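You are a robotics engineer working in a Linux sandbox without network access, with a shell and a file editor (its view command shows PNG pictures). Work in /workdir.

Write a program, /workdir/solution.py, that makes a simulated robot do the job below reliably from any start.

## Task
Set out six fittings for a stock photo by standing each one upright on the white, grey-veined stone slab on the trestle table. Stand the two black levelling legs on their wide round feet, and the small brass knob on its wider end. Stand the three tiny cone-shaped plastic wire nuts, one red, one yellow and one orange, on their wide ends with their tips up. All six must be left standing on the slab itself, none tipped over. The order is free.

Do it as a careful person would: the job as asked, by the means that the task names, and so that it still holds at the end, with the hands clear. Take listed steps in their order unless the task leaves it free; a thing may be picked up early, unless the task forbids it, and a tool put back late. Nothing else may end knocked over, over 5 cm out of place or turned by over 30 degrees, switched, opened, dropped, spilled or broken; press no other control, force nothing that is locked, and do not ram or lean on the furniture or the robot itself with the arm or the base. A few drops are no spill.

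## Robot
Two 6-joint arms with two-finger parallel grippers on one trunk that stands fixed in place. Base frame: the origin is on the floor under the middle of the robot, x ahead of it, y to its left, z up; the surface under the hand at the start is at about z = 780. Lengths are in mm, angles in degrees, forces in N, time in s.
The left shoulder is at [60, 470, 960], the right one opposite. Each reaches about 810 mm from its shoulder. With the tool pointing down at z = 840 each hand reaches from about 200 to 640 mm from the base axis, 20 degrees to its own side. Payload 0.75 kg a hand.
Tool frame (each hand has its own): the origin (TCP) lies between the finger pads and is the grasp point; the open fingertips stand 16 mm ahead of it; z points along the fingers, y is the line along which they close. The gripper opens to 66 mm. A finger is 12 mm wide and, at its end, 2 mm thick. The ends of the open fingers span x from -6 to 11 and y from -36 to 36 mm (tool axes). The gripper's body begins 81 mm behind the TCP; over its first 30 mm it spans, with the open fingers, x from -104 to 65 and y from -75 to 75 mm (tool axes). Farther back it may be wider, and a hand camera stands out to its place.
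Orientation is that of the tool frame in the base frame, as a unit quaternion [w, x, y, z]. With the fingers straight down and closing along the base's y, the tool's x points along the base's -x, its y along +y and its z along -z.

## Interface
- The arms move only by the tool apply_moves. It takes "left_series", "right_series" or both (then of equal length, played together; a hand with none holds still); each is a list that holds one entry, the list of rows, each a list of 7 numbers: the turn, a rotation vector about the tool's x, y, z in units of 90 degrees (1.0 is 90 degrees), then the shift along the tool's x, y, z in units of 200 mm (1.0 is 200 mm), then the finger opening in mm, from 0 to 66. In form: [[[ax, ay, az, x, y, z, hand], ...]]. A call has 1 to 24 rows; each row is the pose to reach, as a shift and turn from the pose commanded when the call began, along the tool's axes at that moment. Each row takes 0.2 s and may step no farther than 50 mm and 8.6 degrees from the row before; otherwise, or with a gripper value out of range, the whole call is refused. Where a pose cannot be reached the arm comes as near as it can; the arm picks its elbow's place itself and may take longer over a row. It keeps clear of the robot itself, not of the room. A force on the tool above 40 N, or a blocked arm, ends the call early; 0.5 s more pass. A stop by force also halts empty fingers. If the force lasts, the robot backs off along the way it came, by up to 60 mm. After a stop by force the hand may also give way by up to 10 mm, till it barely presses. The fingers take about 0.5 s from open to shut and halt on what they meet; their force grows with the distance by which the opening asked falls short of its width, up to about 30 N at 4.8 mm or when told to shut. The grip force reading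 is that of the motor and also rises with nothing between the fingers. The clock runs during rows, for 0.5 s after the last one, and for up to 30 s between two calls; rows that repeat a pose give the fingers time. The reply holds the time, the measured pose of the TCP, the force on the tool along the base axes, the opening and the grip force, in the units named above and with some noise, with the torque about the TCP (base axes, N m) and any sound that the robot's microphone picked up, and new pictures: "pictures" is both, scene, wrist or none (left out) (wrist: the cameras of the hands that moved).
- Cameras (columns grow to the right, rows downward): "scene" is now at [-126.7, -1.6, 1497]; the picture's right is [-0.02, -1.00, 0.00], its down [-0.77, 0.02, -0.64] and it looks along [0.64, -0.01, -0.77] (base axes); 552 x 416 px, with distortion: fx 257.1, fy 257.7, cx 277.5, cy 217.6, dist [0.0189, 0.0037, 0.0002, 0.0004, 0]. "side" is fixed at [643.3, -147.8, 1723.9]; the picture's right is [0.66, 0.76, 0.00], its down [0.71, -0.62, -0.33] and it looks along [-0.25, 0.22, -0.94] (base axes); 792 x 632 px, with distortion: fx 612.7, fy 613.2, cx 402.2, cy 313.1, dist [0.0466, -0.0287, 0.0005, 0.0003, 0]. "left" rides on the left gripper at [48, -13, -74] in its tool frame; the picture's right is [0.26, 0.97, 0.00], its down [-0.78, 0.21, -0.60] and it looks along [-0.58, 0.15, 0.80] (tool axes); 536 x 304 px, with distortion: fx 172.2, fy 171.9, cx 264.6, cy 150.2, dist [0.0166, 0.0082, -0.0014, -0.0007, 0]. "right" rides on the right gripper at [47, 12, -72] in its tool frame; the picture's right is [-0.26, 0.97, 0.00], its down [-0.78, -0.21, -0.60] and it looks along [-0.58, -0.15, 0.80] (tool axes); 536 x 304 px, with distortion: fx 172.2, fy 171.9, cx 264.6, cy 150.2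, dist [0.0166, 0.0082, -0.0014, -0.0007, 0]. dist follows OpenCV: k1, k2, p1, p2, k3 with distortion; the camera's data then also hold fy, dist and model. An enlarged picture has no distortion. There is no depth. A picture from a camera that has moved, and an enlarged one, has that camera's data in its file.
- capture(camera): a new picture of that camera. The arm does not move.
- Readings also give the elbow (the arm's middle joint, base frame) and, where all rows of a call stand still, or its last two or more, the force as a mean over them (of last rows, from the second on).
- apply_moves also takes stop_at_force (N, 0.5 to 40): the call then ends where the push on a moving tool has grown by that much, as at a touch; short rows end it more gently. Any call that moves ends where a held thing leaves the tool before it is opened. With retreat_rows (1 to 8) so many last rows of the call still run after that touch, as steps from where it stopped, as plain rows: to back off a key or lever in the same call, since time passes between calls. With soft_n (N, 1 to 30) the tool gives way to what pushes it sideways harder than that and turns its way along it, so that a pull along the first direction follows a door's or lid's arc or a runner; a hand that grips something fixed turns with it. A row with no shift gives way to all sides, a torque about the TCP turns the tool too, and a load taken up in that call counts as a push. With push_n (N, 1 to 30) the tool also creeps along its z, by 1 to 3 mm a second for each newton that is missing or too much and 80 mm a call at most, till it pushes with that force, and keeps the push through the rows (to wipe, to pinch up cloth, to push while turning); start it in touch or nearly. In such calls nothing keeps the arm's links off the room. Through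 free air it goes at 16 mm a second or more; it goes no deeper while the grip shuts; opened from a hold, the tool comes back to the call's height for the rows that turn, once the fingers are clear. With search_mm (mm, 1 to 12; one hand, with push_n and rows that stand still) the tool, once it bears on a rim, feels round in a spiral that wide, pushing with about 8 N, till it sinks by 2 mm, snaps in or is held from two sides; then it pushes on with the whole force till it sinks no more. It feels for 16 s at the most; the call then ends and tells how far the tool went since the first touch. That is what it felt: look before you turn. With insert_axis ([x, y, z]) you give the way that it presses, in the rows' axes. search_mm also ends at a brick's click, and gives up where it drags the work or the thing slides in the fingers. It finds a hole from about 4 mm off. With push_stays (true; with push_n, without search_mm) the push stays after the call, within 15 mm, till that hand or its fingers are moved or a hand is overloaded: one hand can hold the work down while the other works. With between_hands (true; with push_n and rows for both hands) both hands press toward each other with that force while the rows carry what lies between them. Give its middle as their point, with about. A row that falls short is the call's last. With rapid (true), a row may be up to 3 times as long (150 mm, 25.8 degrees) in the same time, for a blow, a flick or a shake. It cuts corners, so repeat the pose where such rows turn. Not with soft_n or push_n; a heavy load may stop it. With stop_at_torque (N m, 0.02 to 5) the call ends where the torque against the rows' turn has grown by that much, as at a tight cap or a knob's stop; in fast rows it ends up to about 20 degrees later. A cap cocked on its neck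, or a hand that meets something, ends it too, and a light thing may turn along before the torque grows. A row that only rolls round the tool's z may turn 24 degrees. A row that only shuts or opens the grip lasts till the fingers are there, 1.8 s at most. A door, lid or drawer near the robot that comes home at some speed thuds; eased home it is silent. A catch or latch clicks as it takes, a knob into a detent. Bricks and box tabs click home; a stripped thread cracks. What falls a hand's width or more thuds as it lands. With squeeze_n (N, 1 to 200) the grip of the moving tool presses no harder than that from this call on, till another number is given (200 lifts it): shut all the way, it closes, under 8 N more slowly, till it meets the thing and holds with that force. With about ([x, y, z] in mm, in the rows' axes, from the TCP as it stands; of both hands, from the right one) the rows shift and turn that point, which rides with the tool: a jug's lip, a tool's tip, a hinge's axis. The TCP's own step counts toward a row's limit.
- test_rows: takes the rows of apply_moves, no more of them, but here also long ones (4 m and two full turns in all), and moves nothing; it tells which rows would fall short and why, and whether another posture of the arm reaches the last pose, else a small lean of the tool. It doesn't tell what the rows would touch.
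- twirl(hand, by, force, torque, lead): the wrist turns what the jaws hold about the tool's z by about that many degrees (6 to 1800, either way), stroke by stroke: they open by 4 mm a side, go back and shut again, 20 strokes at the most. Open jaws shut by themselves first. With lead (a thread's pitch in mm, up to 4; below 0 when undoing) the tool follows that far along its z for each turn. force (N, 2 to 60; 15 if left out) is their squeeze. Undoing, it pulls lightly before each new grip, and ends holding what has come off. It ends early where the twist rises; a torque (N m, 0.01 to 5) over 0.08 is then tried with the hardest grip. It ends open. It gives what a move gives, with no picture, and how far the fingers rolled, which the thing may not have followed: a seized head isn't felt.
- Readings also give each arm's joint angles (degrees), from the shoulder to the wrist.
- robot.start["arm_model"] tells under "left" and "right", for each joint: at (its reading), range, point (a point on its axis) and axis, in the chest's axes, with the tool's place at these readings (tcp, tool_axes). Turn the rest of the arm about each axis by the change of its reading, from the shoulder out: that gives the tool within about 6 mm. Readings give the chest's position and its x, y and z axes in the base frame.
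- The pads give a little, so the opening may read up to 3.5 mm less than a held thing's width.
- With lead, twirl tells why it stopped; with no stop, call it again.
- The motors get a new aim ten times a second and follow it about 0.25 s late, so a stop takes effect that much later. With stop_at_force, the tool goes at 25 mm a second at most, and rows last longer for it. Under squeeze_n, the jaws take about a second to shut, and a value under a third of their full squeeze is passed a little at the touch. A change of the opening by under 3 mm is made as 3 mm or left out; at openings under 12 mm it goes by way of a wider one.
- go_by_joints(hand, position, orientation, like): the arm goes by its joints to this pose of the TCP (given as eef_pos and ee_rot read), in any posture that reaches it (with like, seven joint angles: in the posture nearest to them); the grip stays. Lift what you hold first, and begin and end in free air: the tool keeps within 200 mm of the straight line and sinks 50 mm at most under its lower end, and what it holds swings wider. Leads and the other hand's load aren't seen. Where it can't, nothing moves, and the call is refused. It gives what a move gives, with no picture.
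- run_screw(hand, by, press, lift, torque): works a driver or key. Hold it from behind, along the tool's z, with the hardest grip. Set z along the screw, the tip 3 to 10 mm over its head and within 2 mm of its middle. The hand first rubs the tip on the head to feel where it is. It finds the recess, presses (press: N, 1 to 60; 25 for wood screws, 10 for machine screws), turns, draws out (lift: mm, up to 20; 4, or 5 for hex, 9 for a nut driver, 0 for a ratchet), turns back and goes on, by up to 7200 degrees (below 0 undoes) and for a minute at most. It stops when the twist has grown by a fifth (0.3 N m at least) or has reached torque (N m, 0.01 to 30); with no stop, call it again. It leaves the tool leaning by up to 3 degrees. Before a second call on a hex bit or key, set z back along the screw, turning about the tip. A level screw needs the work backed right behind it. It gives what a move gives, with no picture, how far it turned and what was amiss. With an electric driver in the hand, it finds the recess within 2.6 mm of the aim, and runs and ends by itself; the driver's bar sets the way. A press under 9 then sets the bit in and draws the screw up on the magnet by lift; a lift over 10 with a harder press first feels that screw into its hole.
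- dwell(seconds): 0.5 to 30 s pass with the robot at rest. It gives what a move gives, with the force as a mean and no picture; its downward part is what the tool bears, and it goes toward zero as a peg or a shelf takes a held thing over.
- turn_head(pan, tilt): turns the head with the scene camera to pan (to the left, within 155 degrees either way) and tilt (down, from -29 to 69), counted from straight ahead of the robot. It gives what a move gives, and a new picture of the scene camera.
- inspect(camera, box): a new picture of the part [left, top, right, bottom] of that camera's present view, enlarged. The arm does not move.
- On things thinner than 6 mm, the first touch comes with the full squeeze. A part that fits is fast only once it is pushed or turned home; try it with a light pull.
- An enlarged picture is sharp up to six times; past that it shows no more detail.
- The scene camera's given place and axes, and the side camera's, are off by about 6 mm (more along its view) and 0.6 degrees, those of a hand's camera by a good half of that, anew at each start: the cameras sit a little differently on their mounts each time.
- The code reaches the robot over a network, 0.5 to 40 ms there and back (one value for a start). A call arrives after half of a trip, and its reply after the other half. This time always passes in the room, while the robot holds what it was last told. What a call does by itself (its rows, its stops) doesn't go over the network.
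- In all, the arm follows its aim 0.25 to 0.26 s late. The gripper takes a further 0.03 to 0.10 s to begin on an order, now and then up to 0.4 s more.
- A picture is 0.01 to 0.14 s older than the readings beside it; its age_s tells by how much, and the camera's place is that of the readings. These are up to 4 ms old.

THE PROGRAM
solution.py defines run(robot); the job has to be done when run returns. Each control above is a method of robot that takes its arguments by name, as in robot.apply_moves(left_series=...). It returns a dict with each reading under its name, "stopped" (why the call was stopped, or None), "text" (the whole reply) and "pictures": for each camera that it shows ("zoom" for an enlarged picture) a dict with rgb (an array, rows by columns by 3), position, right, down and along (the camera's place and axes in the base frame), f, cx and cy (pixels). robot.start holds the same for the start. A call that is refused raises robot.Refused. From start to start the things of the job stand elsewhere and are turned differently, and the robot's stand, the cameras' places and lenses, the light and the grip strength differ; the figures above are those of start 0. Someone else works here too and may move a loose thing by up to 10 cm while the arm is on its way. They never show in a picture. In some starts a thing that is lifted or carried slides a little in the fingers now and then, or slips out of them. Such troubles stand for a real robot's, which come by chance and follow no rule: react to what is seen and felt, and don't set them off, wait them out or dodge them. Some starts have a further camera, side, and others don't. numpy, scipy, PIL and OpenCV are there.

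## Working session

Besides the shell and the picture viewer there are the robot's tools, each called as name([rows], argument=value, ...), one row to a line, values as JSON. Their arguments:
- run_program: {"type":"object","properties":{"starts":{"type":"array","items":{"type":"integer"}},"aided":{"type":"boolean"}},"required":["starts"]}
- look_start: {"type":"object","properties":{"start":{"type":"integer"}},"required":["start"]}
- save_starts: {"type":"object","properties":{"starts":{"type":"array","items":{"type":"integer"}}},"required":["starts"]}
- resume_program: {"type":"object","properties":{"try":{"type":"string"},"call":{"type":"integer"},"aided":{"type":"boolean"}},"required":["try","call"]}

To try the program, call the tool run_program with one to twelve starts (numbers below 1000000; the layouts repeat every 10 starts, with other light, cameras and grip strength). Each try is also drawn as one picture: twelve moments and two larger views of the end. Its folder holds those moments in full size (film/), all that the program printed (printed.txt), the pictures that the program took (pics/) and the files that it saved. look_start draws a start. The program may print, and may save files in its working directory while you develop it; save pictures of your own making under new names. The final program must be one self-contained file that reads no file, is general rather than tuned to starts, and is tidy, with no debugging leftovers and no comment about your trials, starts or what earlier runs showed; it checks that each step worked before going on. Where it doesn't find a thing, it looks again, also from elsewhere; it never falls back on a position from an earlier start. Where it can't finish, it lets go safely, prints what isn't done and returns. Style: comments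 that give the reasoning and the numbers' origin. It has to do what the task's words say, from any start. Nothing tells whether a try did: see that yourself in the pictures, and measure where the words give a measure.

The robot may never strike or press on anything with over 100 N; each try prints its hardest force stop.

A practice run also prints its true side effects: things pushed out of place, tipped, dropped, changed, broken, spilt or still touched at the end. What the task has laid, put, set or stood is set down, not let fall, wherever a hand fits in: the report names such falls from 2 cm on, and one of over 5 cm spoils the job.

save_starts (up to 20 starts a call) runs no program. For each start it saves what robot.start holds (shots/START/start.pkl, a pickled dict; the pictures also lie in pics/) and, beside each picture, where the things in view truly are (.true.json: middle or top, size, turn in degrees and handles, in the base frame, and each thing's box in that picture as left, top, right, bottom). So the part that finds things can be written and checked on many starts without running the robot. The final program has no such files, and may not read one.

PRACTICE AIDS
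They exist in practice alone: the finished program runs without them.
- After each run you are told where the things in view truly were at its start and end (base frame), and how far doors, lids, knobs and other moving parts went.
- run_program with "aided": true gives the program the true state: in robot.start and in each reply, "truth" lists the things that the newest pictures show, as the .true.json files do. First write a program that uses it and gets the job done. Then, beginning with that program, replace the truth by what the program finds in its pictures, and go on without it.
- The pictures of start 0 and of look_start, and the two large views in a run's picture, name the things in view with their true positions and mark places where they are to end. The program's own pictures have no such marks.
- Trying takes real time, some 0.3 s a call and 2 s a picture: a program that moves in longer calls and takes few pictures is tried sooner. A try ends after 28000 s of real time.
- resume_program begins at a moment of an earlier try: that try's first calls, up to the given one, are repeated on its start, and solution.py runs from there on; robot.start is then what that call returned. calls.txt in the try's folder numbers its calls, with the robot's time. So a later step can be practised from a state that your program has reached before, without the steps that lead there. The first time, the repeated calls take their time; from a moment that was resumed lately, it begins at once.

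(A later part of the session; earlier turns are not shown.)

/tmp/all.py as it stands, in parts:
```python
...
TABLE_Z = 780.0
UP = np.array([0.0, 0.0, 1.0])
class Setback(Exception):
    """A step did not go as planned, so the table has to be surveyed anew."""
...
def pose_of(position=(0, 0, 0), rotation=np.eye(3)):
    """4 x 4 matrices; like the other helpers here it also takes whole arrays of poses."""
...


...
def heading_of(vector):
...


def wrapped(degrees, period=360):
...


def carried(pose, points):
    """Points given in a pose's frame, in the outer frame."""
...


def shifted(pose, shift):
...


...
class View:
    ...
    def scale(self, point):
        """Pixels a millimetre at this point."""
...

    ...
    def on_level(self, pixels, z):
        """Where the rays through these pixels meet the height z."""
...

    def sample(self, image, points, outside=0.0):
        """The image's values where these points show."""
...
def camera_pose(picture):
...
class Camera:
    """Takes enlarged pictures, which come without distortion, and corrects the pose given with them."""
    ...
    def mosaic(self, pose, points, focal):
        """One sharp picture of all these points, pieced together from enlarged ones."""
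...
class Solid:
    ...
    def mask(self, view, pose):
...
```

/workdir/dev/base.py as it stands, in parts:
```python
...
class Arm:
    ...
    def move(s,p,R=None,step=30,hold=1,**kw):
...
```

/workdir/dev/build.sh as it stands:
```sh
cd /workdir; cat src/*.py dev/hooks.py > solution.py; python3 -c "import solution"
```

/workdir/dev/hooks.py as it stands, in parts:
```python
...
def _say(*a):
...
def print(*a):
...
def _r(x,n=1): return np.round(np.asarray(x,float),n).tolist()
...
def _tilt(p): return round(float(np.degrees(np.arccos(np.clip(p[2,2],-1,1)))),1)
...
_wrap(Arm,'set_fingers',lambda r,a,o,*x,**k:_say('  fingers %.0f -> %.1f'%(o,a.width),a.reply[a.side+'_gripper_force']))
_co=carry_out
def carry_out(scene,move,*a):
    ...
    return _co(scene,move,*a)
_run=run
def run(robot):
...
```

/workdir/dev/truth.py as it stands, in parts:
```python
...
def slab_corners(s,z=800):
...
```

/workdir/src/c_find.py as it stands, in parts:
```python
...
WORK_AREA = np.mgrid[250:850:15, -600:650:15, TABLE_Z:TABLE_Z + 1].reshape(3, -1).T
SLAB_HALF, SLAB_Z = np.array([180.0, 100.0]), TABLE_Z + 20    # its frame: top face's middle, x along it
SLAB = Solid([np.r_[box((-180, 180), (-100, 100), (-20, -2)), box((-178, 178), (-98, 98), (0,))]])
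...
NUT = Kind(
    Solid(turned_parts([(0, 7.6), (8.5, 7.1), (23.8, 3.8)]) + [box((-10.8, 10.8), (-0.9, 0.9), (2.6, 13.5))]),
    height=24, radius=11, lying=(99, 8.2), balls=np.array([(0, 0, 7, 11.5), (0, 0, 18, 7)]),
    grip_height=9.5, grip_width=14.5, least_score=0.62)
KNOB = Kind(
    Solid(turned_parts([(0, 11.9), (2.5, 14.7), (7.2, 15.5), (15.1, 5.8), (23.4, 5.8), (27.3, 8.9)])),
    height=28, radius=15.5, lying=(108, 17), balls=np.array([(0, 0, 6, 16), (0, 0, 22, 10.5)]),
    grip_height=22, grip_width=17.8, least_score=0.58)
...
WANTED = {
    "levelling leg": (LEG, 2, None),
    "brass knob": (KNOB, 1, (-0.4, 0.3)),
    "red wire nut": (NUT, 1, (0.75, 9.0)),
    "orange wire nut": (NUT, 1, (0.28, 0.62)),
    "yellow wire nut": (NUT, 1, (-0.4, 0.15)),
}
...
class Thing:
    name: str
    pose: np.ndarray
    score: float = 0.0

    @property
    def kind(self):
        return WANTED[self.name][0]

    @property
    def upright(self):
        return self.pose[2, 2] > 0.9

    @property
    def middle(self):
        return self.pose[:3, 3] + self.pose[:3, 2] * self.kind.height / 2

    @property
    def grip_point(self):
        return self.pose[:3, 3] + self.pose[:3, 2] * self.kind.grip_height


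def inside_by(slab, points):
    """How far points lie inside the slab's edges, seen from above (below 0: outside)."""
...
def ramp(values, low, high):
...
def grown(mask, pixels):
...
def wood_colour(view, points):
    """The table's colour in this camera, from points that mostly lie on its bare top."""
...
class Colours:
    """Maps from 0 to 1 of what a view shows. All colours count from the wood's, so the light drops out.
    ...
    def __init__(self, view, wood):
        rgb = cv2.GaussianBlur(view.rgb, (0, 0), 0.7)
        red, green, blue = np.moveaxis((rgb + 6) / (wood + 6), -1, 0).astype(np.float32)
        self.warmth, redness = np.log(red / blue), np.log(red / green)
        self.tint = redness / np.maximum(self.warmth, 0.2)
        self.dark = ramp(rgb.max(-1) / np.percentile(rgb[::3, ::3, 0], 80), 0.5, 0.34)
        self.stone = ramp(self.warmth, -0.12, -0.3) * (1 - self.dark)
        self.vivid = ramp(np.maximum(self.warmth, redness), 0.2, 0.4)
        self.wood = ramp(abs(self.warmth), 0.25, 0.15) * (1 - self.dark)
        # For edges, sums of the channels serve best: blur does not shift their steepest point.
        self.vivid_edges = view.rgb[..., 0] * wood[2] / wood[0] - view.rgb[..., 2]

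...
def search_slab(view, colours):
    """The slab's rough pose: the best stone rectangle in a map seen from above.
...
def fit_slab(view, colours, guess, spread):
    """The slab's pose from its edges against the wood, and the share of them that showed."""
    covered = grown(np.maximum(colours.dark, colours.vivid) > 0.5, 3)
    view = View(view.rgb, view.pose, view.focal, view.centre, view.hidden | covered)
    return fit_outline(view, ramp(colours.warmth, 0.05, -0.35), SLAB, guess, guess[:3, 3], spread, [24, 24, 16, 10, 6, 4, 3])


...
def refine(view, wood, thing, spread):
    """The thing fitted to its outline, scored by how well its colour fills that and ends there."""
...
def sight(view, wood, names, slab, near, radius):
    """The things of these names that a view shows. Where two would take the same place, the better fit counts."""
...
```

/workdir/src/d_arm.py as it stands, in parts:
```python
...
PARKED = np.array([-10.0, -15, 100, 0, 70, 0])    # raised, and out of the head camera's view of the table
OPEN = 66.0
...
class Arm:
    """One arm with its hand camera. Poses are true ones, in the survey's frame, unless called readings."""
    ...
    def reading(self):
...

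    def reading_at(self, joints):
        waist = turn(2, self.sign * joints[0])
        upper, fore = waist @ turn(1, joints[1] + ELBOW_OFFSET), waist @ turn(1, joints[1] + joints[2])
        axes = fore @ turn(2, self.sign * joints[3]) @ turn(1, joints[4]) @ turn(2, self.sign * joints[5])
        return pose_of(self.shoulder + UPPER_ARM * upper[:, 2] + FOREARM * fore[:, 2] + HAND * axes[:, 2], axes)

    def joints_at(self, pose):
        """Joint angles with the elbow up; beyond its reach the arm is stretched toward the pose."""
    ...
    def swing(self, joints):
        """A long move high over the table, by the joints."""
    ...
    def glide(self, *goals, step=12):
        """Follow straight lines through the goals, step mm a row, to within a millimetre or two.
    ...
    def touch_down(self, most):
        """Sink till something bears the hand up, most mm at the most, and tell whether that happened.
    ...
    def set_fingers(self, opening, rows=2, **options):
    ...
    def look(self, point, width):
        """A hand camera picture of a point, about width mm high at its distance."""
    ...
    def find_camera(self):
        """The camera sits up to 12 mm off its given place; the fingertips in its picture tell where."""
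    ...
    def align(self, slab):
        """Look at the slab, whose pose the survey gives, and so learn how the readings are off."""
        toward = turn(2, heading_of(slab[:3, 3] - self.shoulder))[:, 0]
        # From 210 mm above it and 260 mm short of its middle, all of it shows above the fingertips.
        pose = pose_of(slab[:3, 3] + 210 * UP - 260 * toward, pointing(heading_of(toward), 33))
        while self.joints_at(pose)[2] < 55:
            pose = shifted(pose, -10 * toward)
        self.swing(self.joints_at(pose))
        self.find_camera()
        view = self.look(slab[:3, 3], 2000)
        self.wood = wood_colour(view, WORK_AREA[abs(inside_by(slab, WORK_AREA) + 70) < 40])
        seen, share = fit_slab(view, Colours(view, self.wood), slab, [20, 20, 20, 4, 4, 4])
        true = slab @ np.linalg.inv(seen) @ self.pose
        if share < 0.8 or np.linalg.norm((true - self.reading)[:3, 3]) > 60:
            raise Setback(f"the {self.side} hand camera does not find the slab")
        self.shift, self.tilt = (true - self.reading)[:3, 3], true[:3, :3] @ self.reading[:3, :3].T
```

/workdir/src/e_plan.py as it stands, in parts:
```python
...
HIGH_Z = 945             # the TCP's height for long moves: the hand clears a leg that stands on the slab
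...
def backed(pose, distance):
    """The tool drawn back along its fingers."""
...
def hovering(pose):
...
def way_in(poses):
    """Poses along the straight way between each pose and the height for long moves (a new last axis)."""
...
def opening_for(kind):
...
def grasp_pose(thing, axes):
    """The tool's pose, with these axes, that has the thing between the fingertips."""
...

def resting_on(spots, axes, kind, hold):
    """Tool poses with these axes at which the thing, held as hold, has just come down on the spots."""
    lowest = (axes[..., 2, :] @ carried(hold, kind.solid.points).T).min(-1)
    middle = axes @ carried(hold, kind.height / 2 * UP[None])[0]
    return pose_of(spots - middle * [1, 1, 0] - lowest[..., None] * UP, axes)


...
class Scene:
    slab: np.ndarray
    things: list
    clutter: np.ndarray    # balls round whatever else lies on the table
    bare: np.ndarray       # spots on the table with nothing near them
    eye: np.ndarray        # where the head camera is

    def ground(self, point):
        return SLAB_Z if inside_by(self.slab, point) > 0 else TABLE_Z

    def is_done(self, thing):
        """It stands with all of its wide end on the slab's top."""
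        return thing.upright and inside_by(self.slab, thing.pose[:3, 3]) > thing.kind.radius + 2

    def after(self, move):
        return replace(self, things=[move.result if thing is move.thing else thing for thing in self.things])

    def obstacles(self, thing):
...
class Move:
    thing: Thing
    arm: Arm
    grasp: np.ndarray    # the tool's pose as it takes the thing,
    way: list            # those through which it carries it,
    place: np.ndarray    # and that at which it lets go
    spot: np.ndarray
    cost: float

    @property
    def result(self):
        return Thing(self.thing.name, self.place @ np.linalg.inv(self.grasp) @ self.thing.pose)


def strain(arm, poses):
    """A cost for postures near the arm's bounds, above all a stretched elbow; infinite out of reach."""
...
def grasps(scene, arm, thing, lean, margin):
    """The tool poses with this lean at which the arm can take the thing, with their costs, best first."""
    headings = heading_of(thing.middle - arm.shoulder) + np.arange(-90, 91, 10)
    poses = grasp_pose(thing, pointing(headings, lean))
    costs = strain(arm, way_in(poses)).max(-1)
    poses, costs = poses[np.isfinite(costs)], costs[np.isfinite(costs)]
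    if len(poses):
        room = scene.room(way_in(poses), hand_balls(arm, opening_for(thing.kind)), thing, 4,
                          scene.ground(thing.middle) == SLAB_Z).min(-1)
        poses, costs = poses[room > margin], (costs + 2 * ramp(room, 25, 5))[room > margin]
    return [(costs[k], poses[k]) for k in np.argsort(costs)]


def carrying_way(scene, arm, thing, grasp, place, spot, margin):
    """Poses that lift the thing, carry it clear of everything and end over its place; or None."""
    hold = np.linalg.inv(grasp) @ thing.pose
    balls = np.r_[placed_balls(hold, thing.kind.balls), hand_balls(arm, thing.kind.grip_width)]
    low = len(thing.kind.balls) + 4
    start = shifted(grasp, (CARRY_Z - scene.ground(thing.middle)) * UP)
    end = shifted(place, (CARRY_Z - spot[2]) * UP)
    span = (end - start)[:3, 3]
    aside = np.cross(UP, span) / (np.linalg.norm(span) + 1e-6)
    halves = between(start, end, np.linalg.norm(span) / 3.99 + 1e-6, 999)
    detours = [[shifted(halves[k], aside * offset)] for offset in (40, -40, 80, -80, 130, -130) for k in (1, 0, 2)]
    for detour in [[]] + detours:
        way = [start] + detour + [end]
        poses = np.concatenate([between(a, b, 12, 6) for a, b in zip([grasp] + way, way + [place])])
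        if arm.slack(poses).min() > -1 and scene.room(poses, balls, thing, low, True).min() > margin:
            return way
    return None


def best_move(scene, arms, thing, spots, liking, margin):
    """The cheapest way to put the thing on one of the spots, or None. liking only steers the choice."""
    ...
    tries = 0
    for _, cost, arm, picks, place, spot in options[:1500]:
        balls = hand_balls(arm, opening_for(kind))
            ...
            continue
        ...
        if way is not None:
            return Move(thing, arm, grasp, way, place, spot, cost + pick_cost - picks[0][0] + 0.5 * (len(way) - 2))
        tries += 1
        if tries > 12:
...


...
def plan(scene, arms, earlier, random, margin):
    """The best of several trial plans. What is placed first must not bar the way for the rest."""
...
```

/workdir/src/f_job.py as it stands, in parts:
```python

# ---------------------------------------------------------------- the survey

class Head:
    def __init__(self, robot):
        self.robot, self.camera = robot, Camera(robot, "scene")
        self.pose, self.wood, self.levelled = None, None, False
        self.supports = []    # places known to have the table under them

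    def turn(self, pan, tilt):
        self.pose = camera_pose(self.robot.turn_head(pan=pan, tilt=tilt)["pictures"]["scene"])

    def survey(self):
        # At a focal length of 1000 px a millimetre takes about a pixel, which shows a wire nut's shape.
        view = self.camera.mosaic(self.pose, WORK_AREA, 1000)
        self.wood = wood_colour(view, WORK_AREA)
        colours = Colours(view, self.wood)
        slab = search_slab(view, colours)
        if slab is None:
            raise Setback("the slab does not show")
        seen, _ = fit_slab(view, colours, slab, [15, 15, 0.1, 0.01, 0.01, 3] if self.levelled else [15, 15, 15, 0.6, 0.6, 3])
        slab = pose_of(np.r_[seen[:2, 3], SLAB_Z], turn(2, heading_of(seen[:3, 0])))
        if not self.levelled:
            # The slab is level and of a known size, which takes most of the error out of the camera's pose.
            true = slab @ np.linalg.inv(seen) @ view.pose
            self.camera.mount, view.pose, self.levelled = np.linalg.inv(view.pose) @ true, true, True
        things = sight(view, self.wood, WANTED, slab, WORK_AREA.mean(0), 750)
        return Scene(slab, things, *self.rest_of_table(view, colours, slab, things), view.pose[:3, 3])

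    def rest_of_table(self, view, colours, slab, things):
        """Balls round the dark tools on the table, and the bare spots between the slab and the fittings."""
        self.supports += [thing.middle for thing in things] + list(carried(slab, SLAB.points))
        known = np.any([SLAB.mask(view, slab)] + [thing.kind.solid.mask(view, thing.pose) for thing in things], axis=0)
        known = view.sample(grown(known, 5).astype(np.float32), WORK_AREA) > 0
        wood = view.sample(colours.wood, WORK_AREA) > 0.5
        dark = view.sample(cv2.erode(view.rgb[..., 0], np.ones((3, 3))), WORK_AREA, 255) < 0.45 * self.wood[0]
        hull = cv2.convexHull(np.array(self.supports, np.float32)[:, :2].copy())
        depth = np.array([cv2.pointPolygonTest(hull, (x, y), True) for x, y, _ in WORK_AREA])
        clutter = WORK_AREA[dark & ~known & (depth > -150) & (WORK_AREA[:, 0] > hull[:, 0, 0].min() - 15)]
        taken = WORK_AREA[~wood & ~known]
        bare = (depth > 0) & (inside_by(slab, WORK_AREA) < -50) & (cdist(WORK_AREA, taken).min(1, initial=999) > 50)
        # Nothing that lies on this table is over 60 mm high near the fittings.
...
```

View /tmp/m.png

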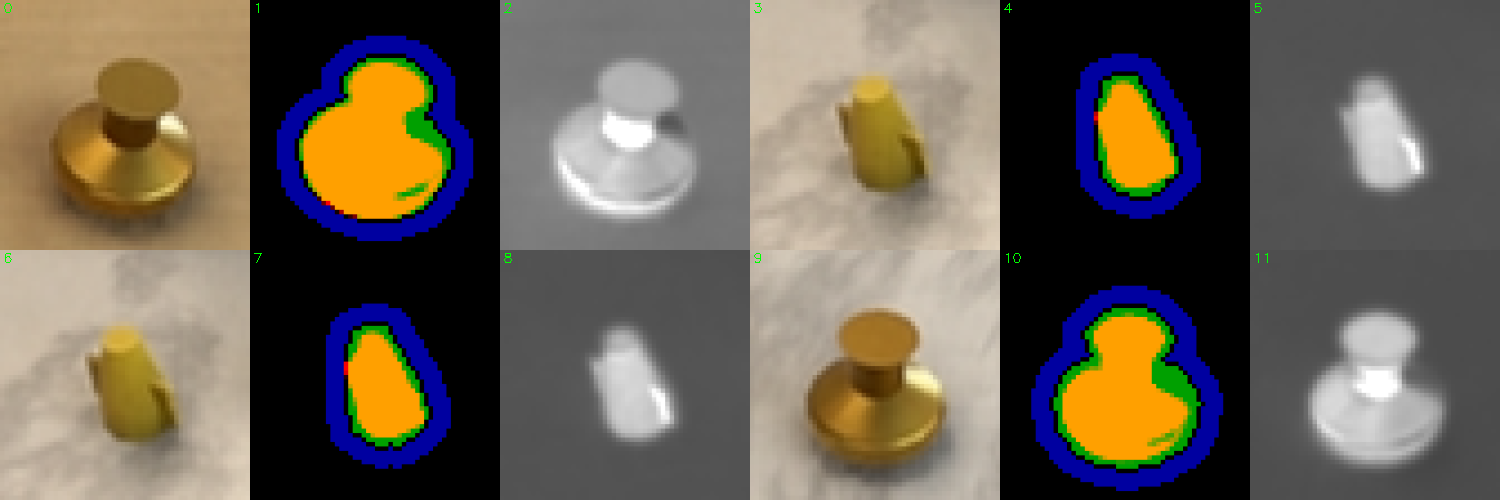

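```bash
cd /workdir && python3 - <<'EOF'
p='src/c_find.py'; s=open(p).read()
s=s.replace('''        self.vivid = ramp(np.maximum(self.warmth, redness), 0.2, 0.4)
''','''        # Blur mixes the stone's pallor into a thing's edges, so less counts there. The ground's own
        # warmth is what is left when all patches under 40 mm across are wiped out.
        size = int(np.clip(40 * view.scale(view.on_level(view.size / 2, TABLE_Z)), 3, 400))
        ground = np.clip(self.warmth, -0.6, 0) * (1 - self.dark)
        ground = cv2.morphologyEx(ground, cv2.MORPH_OPEN, np.ones((size | 1, size | 1), np.uint8))
        self.vivid = ramp(np.maximum(self.warmth, redness) - 0.6 * ground, 0.2, 0.4)
''')
s=s.replace('(KNOB, 1, (-0.4, 0.3))','(KNOB, 1, (-9.0, 0.3))').replace('(NUT, 1, (-0.4, 0.15))','(NUT, 1, (-9.0, 0.15))')
open(p,'w').write(s)
EOF
cd dev; python3 t_survey.py
```

```text
006/0 5.1s [-14.  -6.] 1.00 lev(430,260)0.96 lev(636,374)0.94 yel(432,15)0.93 red(460,127)0.92 ora(424,-62)0.91 bra(523,-196)0.88
006/1 4.7s [ 2. -0.] 0.99 ora(382,-181)0.96 lev(362,319)0.95 lev(337,23)0.95 bra(433,-57)0.93 yel(338,-117)0.91 red(413,70)0.88
006/2 5.3s [-11.   4.] 0.99 lev(363,265)0.95 lev(425,364)0.95 yel(561,-181)0.95 red(517,205)0.93 ora(341,-43)0.90 bra(464,-214)0.89
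006/3 5.6s [-7. -2.] 1.00 lev(408,268)0.96 lev(422,71)0.95 yel(425,-125)0.94 red(313,32)0.92 ora(311,-108)0.92 bra(550,-225)0.86
006/4 5.4s [-10.   2.] 1.00 ora(398,-17)0.96 lev(410,130)0.94 lev(496,327)0.94 yel(375,-124)0.91 bra(578,-172)0.83 red(583,602)0.47
006/5 5.5s [-26.   3.] 0.99 lev(349,373)0.95 ora(312,56)0.93 lev(493,313)0.92 red(368,226)0.91 yel(357,20)0.91 bra(507,-107)0.88
006/6 5.8s [-10.  -0.] 0.99 lev(416,342)0.95 lev(435,53)0.95 yel(389,-184)0.94 ora(499,-15)0.93 red(465,-65)0.91 bra(641,-204)0.83
006/7 5.5s [5. 2.] 0.99 lev(437,455)0.94 lev(373,230)0.94 ora(325,71)0.94 red(422,120)0.91 yel(451,-140)0.91 bra(558,-185)0.87
006/8 5.5s [1. 1.] 0.99 lev(366,66)0.96 ora(344,-181)0.96 lev(475,189)0.95 red(468,-257)0.94 yel(489,-354)0.93 bra(536,-371)0.88
006/9 5.8s [-11.  -5.] 0.99 lev(414,324)0.95 ora(355,-96)0.94 lev(341,476)0.93 yel(438,-27)0.92 bra(404,-122)0.91 red(327,168)0.91
008/186 5.3s [-14.  -1.] 0.99 lev(584,103)0.95 ora(424,-62)0.94 lev(621,201)0.93 red(536,166)0.89 bra(523,-196)0.88 yel(530,209)0.87
008/225 5.2s [-14.  -2.] 0.99 lev(584,103)0.95 ora(424,-62)0.94 lev(621,201)0.93 red(536,166)0.89 yel(530,209)0.87 bra(580,-46)0.86
```

```bash
cd /workdir && python3 - <<'EOF'
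p='src/c_find.py'; s=open(p).read()
s=s.replace('''    pose: np.ndarray
    score: float = 0.0

    @property
    def kind(self):''','''    pose: np.ndarray
    score: float = 0.0
    close: bool = False    # seen by a hand camera, and not found to have changed since

    @property
    def kind(self):''')
s=s.replace("[24, 24, 16, 10, 6, 4, 3])","[32, 24, 16, 10, 6, 4, 3])")
open(p,'w').write(s)

p='src/e_plan.py'; s=open(p).read()
s=s.replace('''    eye: np.ndarray        # where the head camera is

''','''    table: np.ndarray      # the corners of an area that surely has the table under it
    eye: np.ndarray        # where the head camera is
    failed: tuple = ()     # grasps that have come to nothing

''')
s=s.replace('''    def after(self, move):
        return replace(self, things=[move.result if thing is move.thing else thing for thing in self.things])
''','''    def missing(self):
        return [name for name, (_, count, _) in WANTED.items() if sum(thing.name == name for thing in self.things) < count]

    def in_line(self, thing, other):
        """The head camera shows both at one place."""
        ray = thing.middle - self.eye
        return np.linalg.norm(np.cross(other.middle - thing.middle, ray)) < 10 * np.linalg.norm(ray)

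    def without(self, thing):
        return replace(self, things=[other for other in self.things if other is not thing])

    def joined(self, things):
        """The scene with those of these things added that it still lacks and has room for."""
        scene = self
        for thing in things:
            if thing.name in scene.missing() and not any(scene.in_line(thing, other) for other in scene.things):
                scene = replace(scene, things=scene.things + [thing])
        return scene

    def after(self, move):
        return replace(self, things=self.without(move.thing).things + [move.result])
''')
s=s.replace('''def resting_on(''','''def depth_in(corners, points):
    """How far points lie inside a polygon, seen from above."""
    return np.array([cv2.pointPolygonTest(corners, (x, y), True) for x, y in points[:, :2]])


def resting_on(''')
s=s.replace('''    costs = strain(arm, way_in(poses)).max(-1)
    poses, costs =''','''    costs = strain(arm, way_in(poses)).max(-1)
    if thing.kind is NUT:
        # A wing within 52 degrees of the closing line meets a finger first, and the nut twists in the grip.
        costs += 3 * ramp(abs(wrapped(headings + 90 - heading_of(thing.pose[:3, 0]), 180)), 65, 45)
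    for failed in scene.failed:
        if np.linalg.norm(failed[:3, 3] - thing.grip_point) < 30:
            costs += 2 * ramp(np.linalg.norm(poses[:, :3, :3] - failed[:3, :3], axis=(1, 2)), 0.7, 0)
    poses, costs =''')
s=s.replace('''    for detour in [[]] + detours:
        way = [start] + detour + [end]
''','''    for detour in [[]] + detours:
        if detour and depth_in(scene.table, (detour[0] @ hold)[None, :3, 3]) < -20:
            continue
        way = [start] + detour + [end]
''')
open(p,'w').write(s)

open('src/f_job.py','w').write('''

# ---------------------------------------------------------------- the survey

class Head:
    def __init__(self, robot):
        self.robot, self.camera = robot, Camera(robot, "scene")
        self.pose, self.wood, self.levelled = None, None, False
        self.supports = []    # places known to have the table under them

    def turn(self, pan, tilt):
        self.pose = camera_pose(self.robot.turn_head(pan=pan, tilt=tilt)["pictures"]["scene"])

    def survey(self):
        # At a focal length of 1000 px a millimetre takes about a pixel, which shows a wire nut's shape.
        view = self.camera.mosaic(self.pose, WORK_AREA, 1000)
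        self.wood = wood_colour(view, WORK_AREA)
        colours = Colours(view, self.wood)
        spread = [15, 15, 0.1, 0.01, 0.01, 3] if self.levelled else [15, 15, 15, 0.6, 0.6, 3]
        seen, share = fit_slab(view, colours, search_slab(view, colours), spread)
        if share < 0.7:
            raise Setback("the slab does not show")
        slab = pose_of(np.r_[seen[:2, 3], SLAB_Z], turn(2, heading_of(seen[:3, 0])))
        if not self.levelled:
            # The slab is level and of a known size, which takes most of the error out of the camera's pose.
            true = slab @ np.linalg.inv(seen) @ view.pose
            self.camera.mount, view.pose, self.levelled = np.linalg.inv(view.pose) @ true, true, True
        things = sight(view, self.wood, WANTED, slab, WORK_AREA.mean(0), 750)
        return Scene(slab, things, *self.rest_of_table(view, colours, slab, things), view.pose[:3, 3])

    def rest_of_table(self, view, colours, slab, things):
        """Balls round the dark tools on the table, the bare spots, and the area known to be table."""
        self.supports += [thing.middle for thing in things] + list(carried(slab, SLAB.points))
        table = cv2.convexHull(np.array(self.supports, np.float32)[:, :2].copy())
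        known = np.any([SLAB.mask(view, slab)] + [thing.kind.solid.mask(view, thing.pose) for thing in things], axis=0)
        known = view.sample(grown(known, 5).astype(np.float32), WORK_AREA) > 0
        wood = view.sample(colours.wood, WORK_AREA) > 0.5
        dark = view.sample(cv2.erode(view.rgb[..., 0], np.ones((3, 3))), WORK_AREA, 255) < 0.45 * self.wood[0]
        depth = depth_in(table, WORK_AREA)
        clutter = WORK_AREA[dark & ~known & (depth > -150) & (WORK_AREA[:, 0] > table[:, 0, 0].min() - 15)]
        taken = WORK_AREA[~wood & ~known]
        bare = (depth > 0) & (inside_by(slab, WORK_AREA) < -50) & (cdist(WORK_AREA, taken).min(1, initial=999) > 50)
        # Nothing that lies on this table is over 60 mm high near the fittings.
        return np.c_[clutter + 38 * UP, np.full(len(clutter), 22)], WORK_AREA[bare], table


# ---------------------------------------------------------------- moving one thing

def close_view(arm, thing):
    return arm.look(thing.middle, 1.1 * thing.kind.height + 50)


def find_again(arm, scene, thing):
    """The thing as the hand camera sees it, near where it should be."""
    seen = sight(close_view(arm, thing), arm.wood, WANTED, scene.slab, thing.middle, thing.kind.height / 2 + 30)
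    seen = min(seen, key=lambda other: np.linalg.norm(other.middle - thing.middle), default=None)
    if seen is None or np.linalg.norm(seen.middle - thing.middle) > 22:
        raise Setback(f"the {thing.name} is not where it was")
    return replace(seen, close=True)


def follow(arm, thing):
    """The thing's pose brought up to date from nearer by."""
    seen = refine(close_view(arm, thing), arm.wood, thing, [4, 4, 3, 1, 1, 10])
    if seen.score < 0.5:
        raise Setback(f"the {thing.name} is no longer before the fingers")
    return seen


def take(arm, thing, axes):
    """Go in along the fingers, correcting the aim by the hand camera, and grip. Gives the thing as last seen."""
    for distance in (50, 16, 0, 0, 0):
        arm.glide(backed(grasp_pose(thing, axes), distance), step=12 if distance > 20 else 5)
        thing = follow(arm, thing)
        miss = np.linalg.norm((grasp_pose(thing, axes) - arm.pose)[:3, 3])
        if distance == 0 and miss < 1.6:
            break
    if miss > 3.5:
        raise Setback(f"the fingers do not get round the {thing.name}")
    arm.set_fingers(0, rows=6, squeeze_n=15)
    if not arm.holding:
        raise Setback(f"the fingers missed the {thing.name}")
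    return thing


def check_hold(arm, name, hold):
    """The held thing's pose in the tool's frame, as it is now."""
    thing = Thing(name, arm.pose @ hold)
    if not arm.holding:
        raise Setback(f"the {name} has slipped out of the fingers")
    view = close_view(arm, thing)
    for _ in range(2):
        thing = refine(view, arm.wood, thing, [4, 4, 4, 8, 8, 25])
    return np.linalg.inv(arm.pose) @ thing.pose


def set_down(arm, name, hold, spot, axes):
    """Lower the thing onto the spot and let go once that bears it. Gives the thing as it should now rest."""
    kind = WANTED[name][0]
    arm.glide(shifted(resting_on(spot, axes, kind, hold), 9 * UP), step=4)
    borne = arm.touch_down(22)
    thing = Thing(name, arm.pose @ check_hold(arm, name, hold))
    if not borne or abs(carried(thing.pose, kind.solid.points)[:, 2].min() - spot[2]) > 9:
        raise Setback(f"the {name} does not come to rest where it should")
    # The fingers first only ease off, so that the thing settles between them.
    arm.set_fingers(arm.width + 5)
    arm.set_fingers(opening_for(kind))
    arm.glide(backed(arm.pose, 40), step=5)
    arm.glide(hovering(arm.pose))
    return thing


def transfer(move, thing):
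    """Take the thing to the move's spot; if that fails with the thing still in hand, put it back."""
    arm, name = move.arm, thing.name
    thing = take(arm, thing, move.grasp[:3, :3])
    hold, origin = np.linalg.inv(arm.pose) @ thing.pose, np.r_[thing.middle[:2], move.ground]
    passed = [shifted(arm.pose, (move.way[0] - move.grasp)[:3, 3])]
    try:
        arm.glide(passed[0], step=6)
        for pose in move.way[1:]:
            hold = check_hold(arm, name, hold)
            arm.glide(pose)
            passed.append(pose)
        hold = check_hold(arm, name, hold)
        return set_down(arm, name, hold, move.spot, move.place[:3, :3])
    except Setback:
        if arm.holding:
            arm.glide(*passed[::-1])
            set_down(arm, name, check_hold(arm, name, hold), origin, move.grasp[:3, :3])
        raise


def withdraw(arm):
    """Put down whatever is still in the hand, draw back along the fingers and park."""
    if arm.holding:
        arm.touch_down(60)
        arm.set_fingers(min(arm.width + 24, OPEN))
    if arm.pose[2, 3] < HIGH_Z - 10:
        arm.glide(hovering(arm.pose))
    if abs(arm.joints - PARKED).max() > 5:
        arm.swing(PARKED)


# ---------------------------------------------------------------- the job

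class Job:
    def __init__(self, robot):
        self.head, self.arms = Head(robot), [Arm(robot, "left"), Arm(robot, "right")]
        self.scene, self.moves = None, []
        self.random = np.random.default_rng(1)

    def survey(self):
        """Survey the table. What a hand camera has seen stays valid while the head sees something there."""
        for arm in self.arms:
            withdraw(arm)
        seen = self.head.survey()
        earlier = self.scene or seen
        kept = [thing for thing in earlier.things if thing.close and any(seen.in_line(thing, other) for other in seen.things)]
        unseen = [replace(thing, close=False) for thing in earlier.things]
        self.scene = replace(seen, things=kept, failed=earlier.failed).joined(seen.things + unseen)

    def look_again(self, arm, thing):
        self.scene = self.scene.without(thing)
        seen = find_again(arm, self.scene, thing)
        self.scene = self.scene.joined([seen])
        return seen

    def carry_out(self, move, margin):
        arm, thing = move.arm, move.thing
        self.scene = replace(self.scene, failed=self.scene.failed + (move.grasp,))
        arm.swing(arm.joints_at(hovering(move.grasp)))
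        arm.set_fingers(opening_for(thing.kind))
        thing = self.look_again(arm, thing)
        # Only the hand camera shows how a nut's wings stand, so the grasp is chosen anew.
        scene = replace(self.scene, failed=self.scene.failed[:-1])
        better = best_move(scene, [arm], thing, move.spot[None], np.zeros(1), margin - 3)
        if better is None:
            raise Setback(f"the {thing.name} is not as the head camera showed it")
        if np.linalg.norm(better.grasp[:3, :3] - move.grasp[:3, :3]) > 0.05:
            arm.swing(arm.joints_at(hovering(better.grasp)))
            thing = self.look_again(arm, thing)
        self.scene = self.scene.without(thing)
        self.look_again(arm, transfer(better, thing))
        self.scene = replace(self.scene, failed=scene.failed)

    def step(self):
        """Do the next thing that is to be done; False when there is none."""
        self.survey()
        for arm in self.arms:
            if arm.wood is None:
                arm.align(self.scene.slab)
                return True
        for margin in (12, 8, 4):
            self.moves = plan(self.scene, self.arms, self.moves, self.random, margin)
            if self.moves:
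                self.carry_out(self.moves.pop(0), margin)
                return True
        return False


def run(robot):
    job = Job(robot)
    for arm in job.arms:
        arm.find_camera()
    job.head.turn(0, 48)
    for _ in range(18):
        try:
            if not job.step():
                break
        except Setback as setback:
            print(setback)
    for arm in job.arms:
        withdraw(arm)
''')
p='src/e_plan.py'; s=open(p).read()
s=s.replace('''    spot: np.ndarray
    cost: float
''','''    spot: np.ndarray
    ground: float        # the height from which it is taken
    cost: float
''')
s=s.replace("return Move(thing, arm, grasp, way, place, spot, cost +","return Move(thing, arm, grasp, way, place, spot, scene.ground(thing.middle),\n                        cost +")
open(p,'w').write(s)
p='src/d_arm.py'; s=open(p).read()
s=s.replace('''    def reading_at(self''','''    @property
    def holding(self):
        """The fingers are told to shut, and something keeps them apart."""
        return self.opening == 0 and self.width > 3

    def reading_at(self''')
open(p,'w').write(s)

p='dev/hooks.py'; s=open(p).read()
a=s.index("_co=carry_out"); b=s.index("_run=run")
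s=s[:a]+'''_co=transfer
def transfer(move,*a):
    _say('MOVE',move.thing.name,move.arm.side,'lean %.0f/%.0f'%(180-_tilt(move.grasp),180-_tilt(move.place)),'from',_r(move.thing.middle[:2],0),'to',_r(move.spot,0),'q',_r(move.arm.joints_at(move.grasp),0),_r(move.arm.joints_at(move.place),0),'way',len(move.way))
    return _co(move,*a)
'''+s[b:]
open(p,'w').write(s)
EOF
cat dev/t_plan.py; sh dev/build.sh
```

```text
from lib import *
class R: start=pickle.load(open('shots/0/start.pkl','rb'))
arms=[Arm(R,h) for h in ('left','right')]
N={'leg':'levelling leg','knob':'brass knob','red':'red wire nut','orange':'orange wire nut','yellow':'yellow wire nut'}
def scene_of(s):
    T=truth(s); _,c,yaw=[t for t in T if t[0]=='slab'][0]
    return Scene(pose_of(np.r_[c[:2],800],turn(2,yaw%180)),[Thing(N[k],pose_of(np.r_[c[:2],780],turn(2,y))) for k,c,y in T if k!='slab'],np.zeros((0,4)),np.zeros((0,3)),np.array([-127,0,1497.]))
def show(sc,P):
    print('   ',' '.join('%s:%s l%d e%d c%.1f%s'%(m.thing.name.split()[0][:3],m.arm.side[0],round(np.degrees(np.arccos(-m.place[2,2]))),min(m.arm.joints_at(m.place)[2],m.arm.joints_at(m.grasp)[2]),m.cost,'*'*(len(m.way)-2)) for m in P))
def pic(sc,P):
    im=np.full((330,520,3),255,np.uint8); f=lambda p:(int(280-p[1]/2),int(420-p[0]/2))
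    cv2.polylines(im,[np.array([f(p) for p in carried(sc.slab,np.array([(180,100,0),(180,-100,0),(-180,-100,0),(-180,100,0.)]))])],True,(0,0,0))
    for t in sc.things: cv2.circle(im,f(t.middle),int(t.kind.radius/2),(150,150,150),-1)
    for i,m in enumerate(P):
        col=(255,0,0) if m.arm.side=='left' else (0,0,255)
        cv2.circle(im,f(m.spot),int(m.thing.kind.radius/2),col,-1); cv2.polylines(im,[np.array([f(w[:3,3]) for w in m.way])],False,col); cv2.putText(im,str(i),f(m.thing.middle),0,0.4,(0,120,0))
    return im
if __name__=='__main__':
    ims=[]
    for s in range(10):
        sc=scene_of(s); t0=time.time(); P=plan(sc,arms,[],np.random.default_rng(s),12); print(s,len(P),'%.1fs'%(time.time()-t0),end=''); show(sc,P); ims.append(pic(sc,P))
    mont(ims,3,430,'/tmp/m.png')
```

```bash
cd /workdir && python3 - <<'EOF'
p='src/d_arm.py'; s=open(p).read()
s=s.replace('''        self.wood = wood_colour(view, WORK_AREA[abs(inside_by(slab, WORK_AREA) + 70) < 40])
        seen, share = fit_slab(view, Colours(view, self.wood), slab, [20, 20, 20, 4, 4, 4])''','''        wood = wood_colour(view, WORK_AREA[abs(inside_by(slab, WORK_AREA) + 70) < 40])
        seen, share = fit_slab(view, Colours(view, wood), slab, [20, 20, 20, 4, 4, 4])''')
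s=s.replace('''true[:3, :3] @ self.reading[:3, :3].T
''','''true[:3, :3] @ self.reading[:3, :3].T
        self.wood = wood
''')
open(p,'w').write(s)
p='dev/t_plan.py'; s=open(p).read()
s=s.replace("np.zeros((0,3)),np.array([-127","np.zeros((0,3)),cv2.convexHull(np.array([c[:2] for _,c,_ in T]+list(slab_corners(s)[:,:2]),np.float32)),np.array([-127").replace("from lib import *","from lib import *\nfrom truth import slab_corners")
open(p,'w').write(s)
EOF
python3 dev/t_plan.py; sh dev/build.sh
```

```text
0 6 1.6s    lev:l l24 e55 c1.0 ora:r l31 e54 c1.4 lev:l l24 e62 c1.2 bra:r l45 e60 c3.6* yel:l l16 e59 c2.0 red:l l8 e74 c1.8
1 6 2.8s    lev:l l8 e55 c0.6 lev:l l24 e54 c1.5* red:r l31 e60 c1.2 yel:r l16 e63 c2.0 bra:r l31 e54 c3.1* ora:r l31 e54 c3.5
2 6 1.5s    lev:l l24 e54 c1.4 yel:r l31 e55 c1.3 lev:l l38 e55 c2.4 red:l l16 e69 c3.3 ora:l l24 e63 c4.4 bra:r l38 e53 c4.3*
3 6 2.7s    lev:l l24 e57 c1.0 yel:r l38 e55 c3.0 lev:l l38 e56 c2.1 red:l l8 e64 c3.9 ora:l l38 e71 c4.3 bra:r l45 e37 c7.0*
4 6 3.0s    lev:l l24 e60 c1.7* ora:l l31 e54 c1.8 lev:l l45 e53 c3.7* yel:r l31 e52 c2.4 bra:r l45 e43 c6.1 red:l l8 e59 c3.6
5 6 3.1s    lev:l l8 e57 c0.6 lev:l l31 e54 c2.6* red:l l24 e56 c1.2 ora:l l16 e60 c2.2 bra:l l45 e46 c4.0 yel:l l8 e52 c2.6
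6 6 1.9s    lev:l l16 e55 c1.1 lev:l l31 e53 c1.5 red:r l31 e53 c1.5 ora:r l45 e56 c3.5 yel:r l24 e62 c4.5 bra:r l45 e48 c5.3
7 6 1.5s    lev:l l16 e55 c0.9 yel:r l24 e53 c1.0 lev:l l24 e57 c1.1 bra:r l45 e54 c3.0 ora:l l8 e63 c2.4* red:l l8 e77 c1.9
8 6 2.0s    lev:l l45 e51 c3.3 red:r l16 e61 c0.6 ora:r l24 e54 c1.3 bra:r l38 e56 c2.8 lev:r l38 e52 c3.3 yel:r l24 e52 c3.3
9 6 3.2s    lev:l l16 e56 c1.7* lev:l l8 e81 c0.9 yel:r l31 e55 c1.9 bra:l l38 e59 c2.3* ora:l l24 e60 c1.7 red:l l8 e55 c2.0
```

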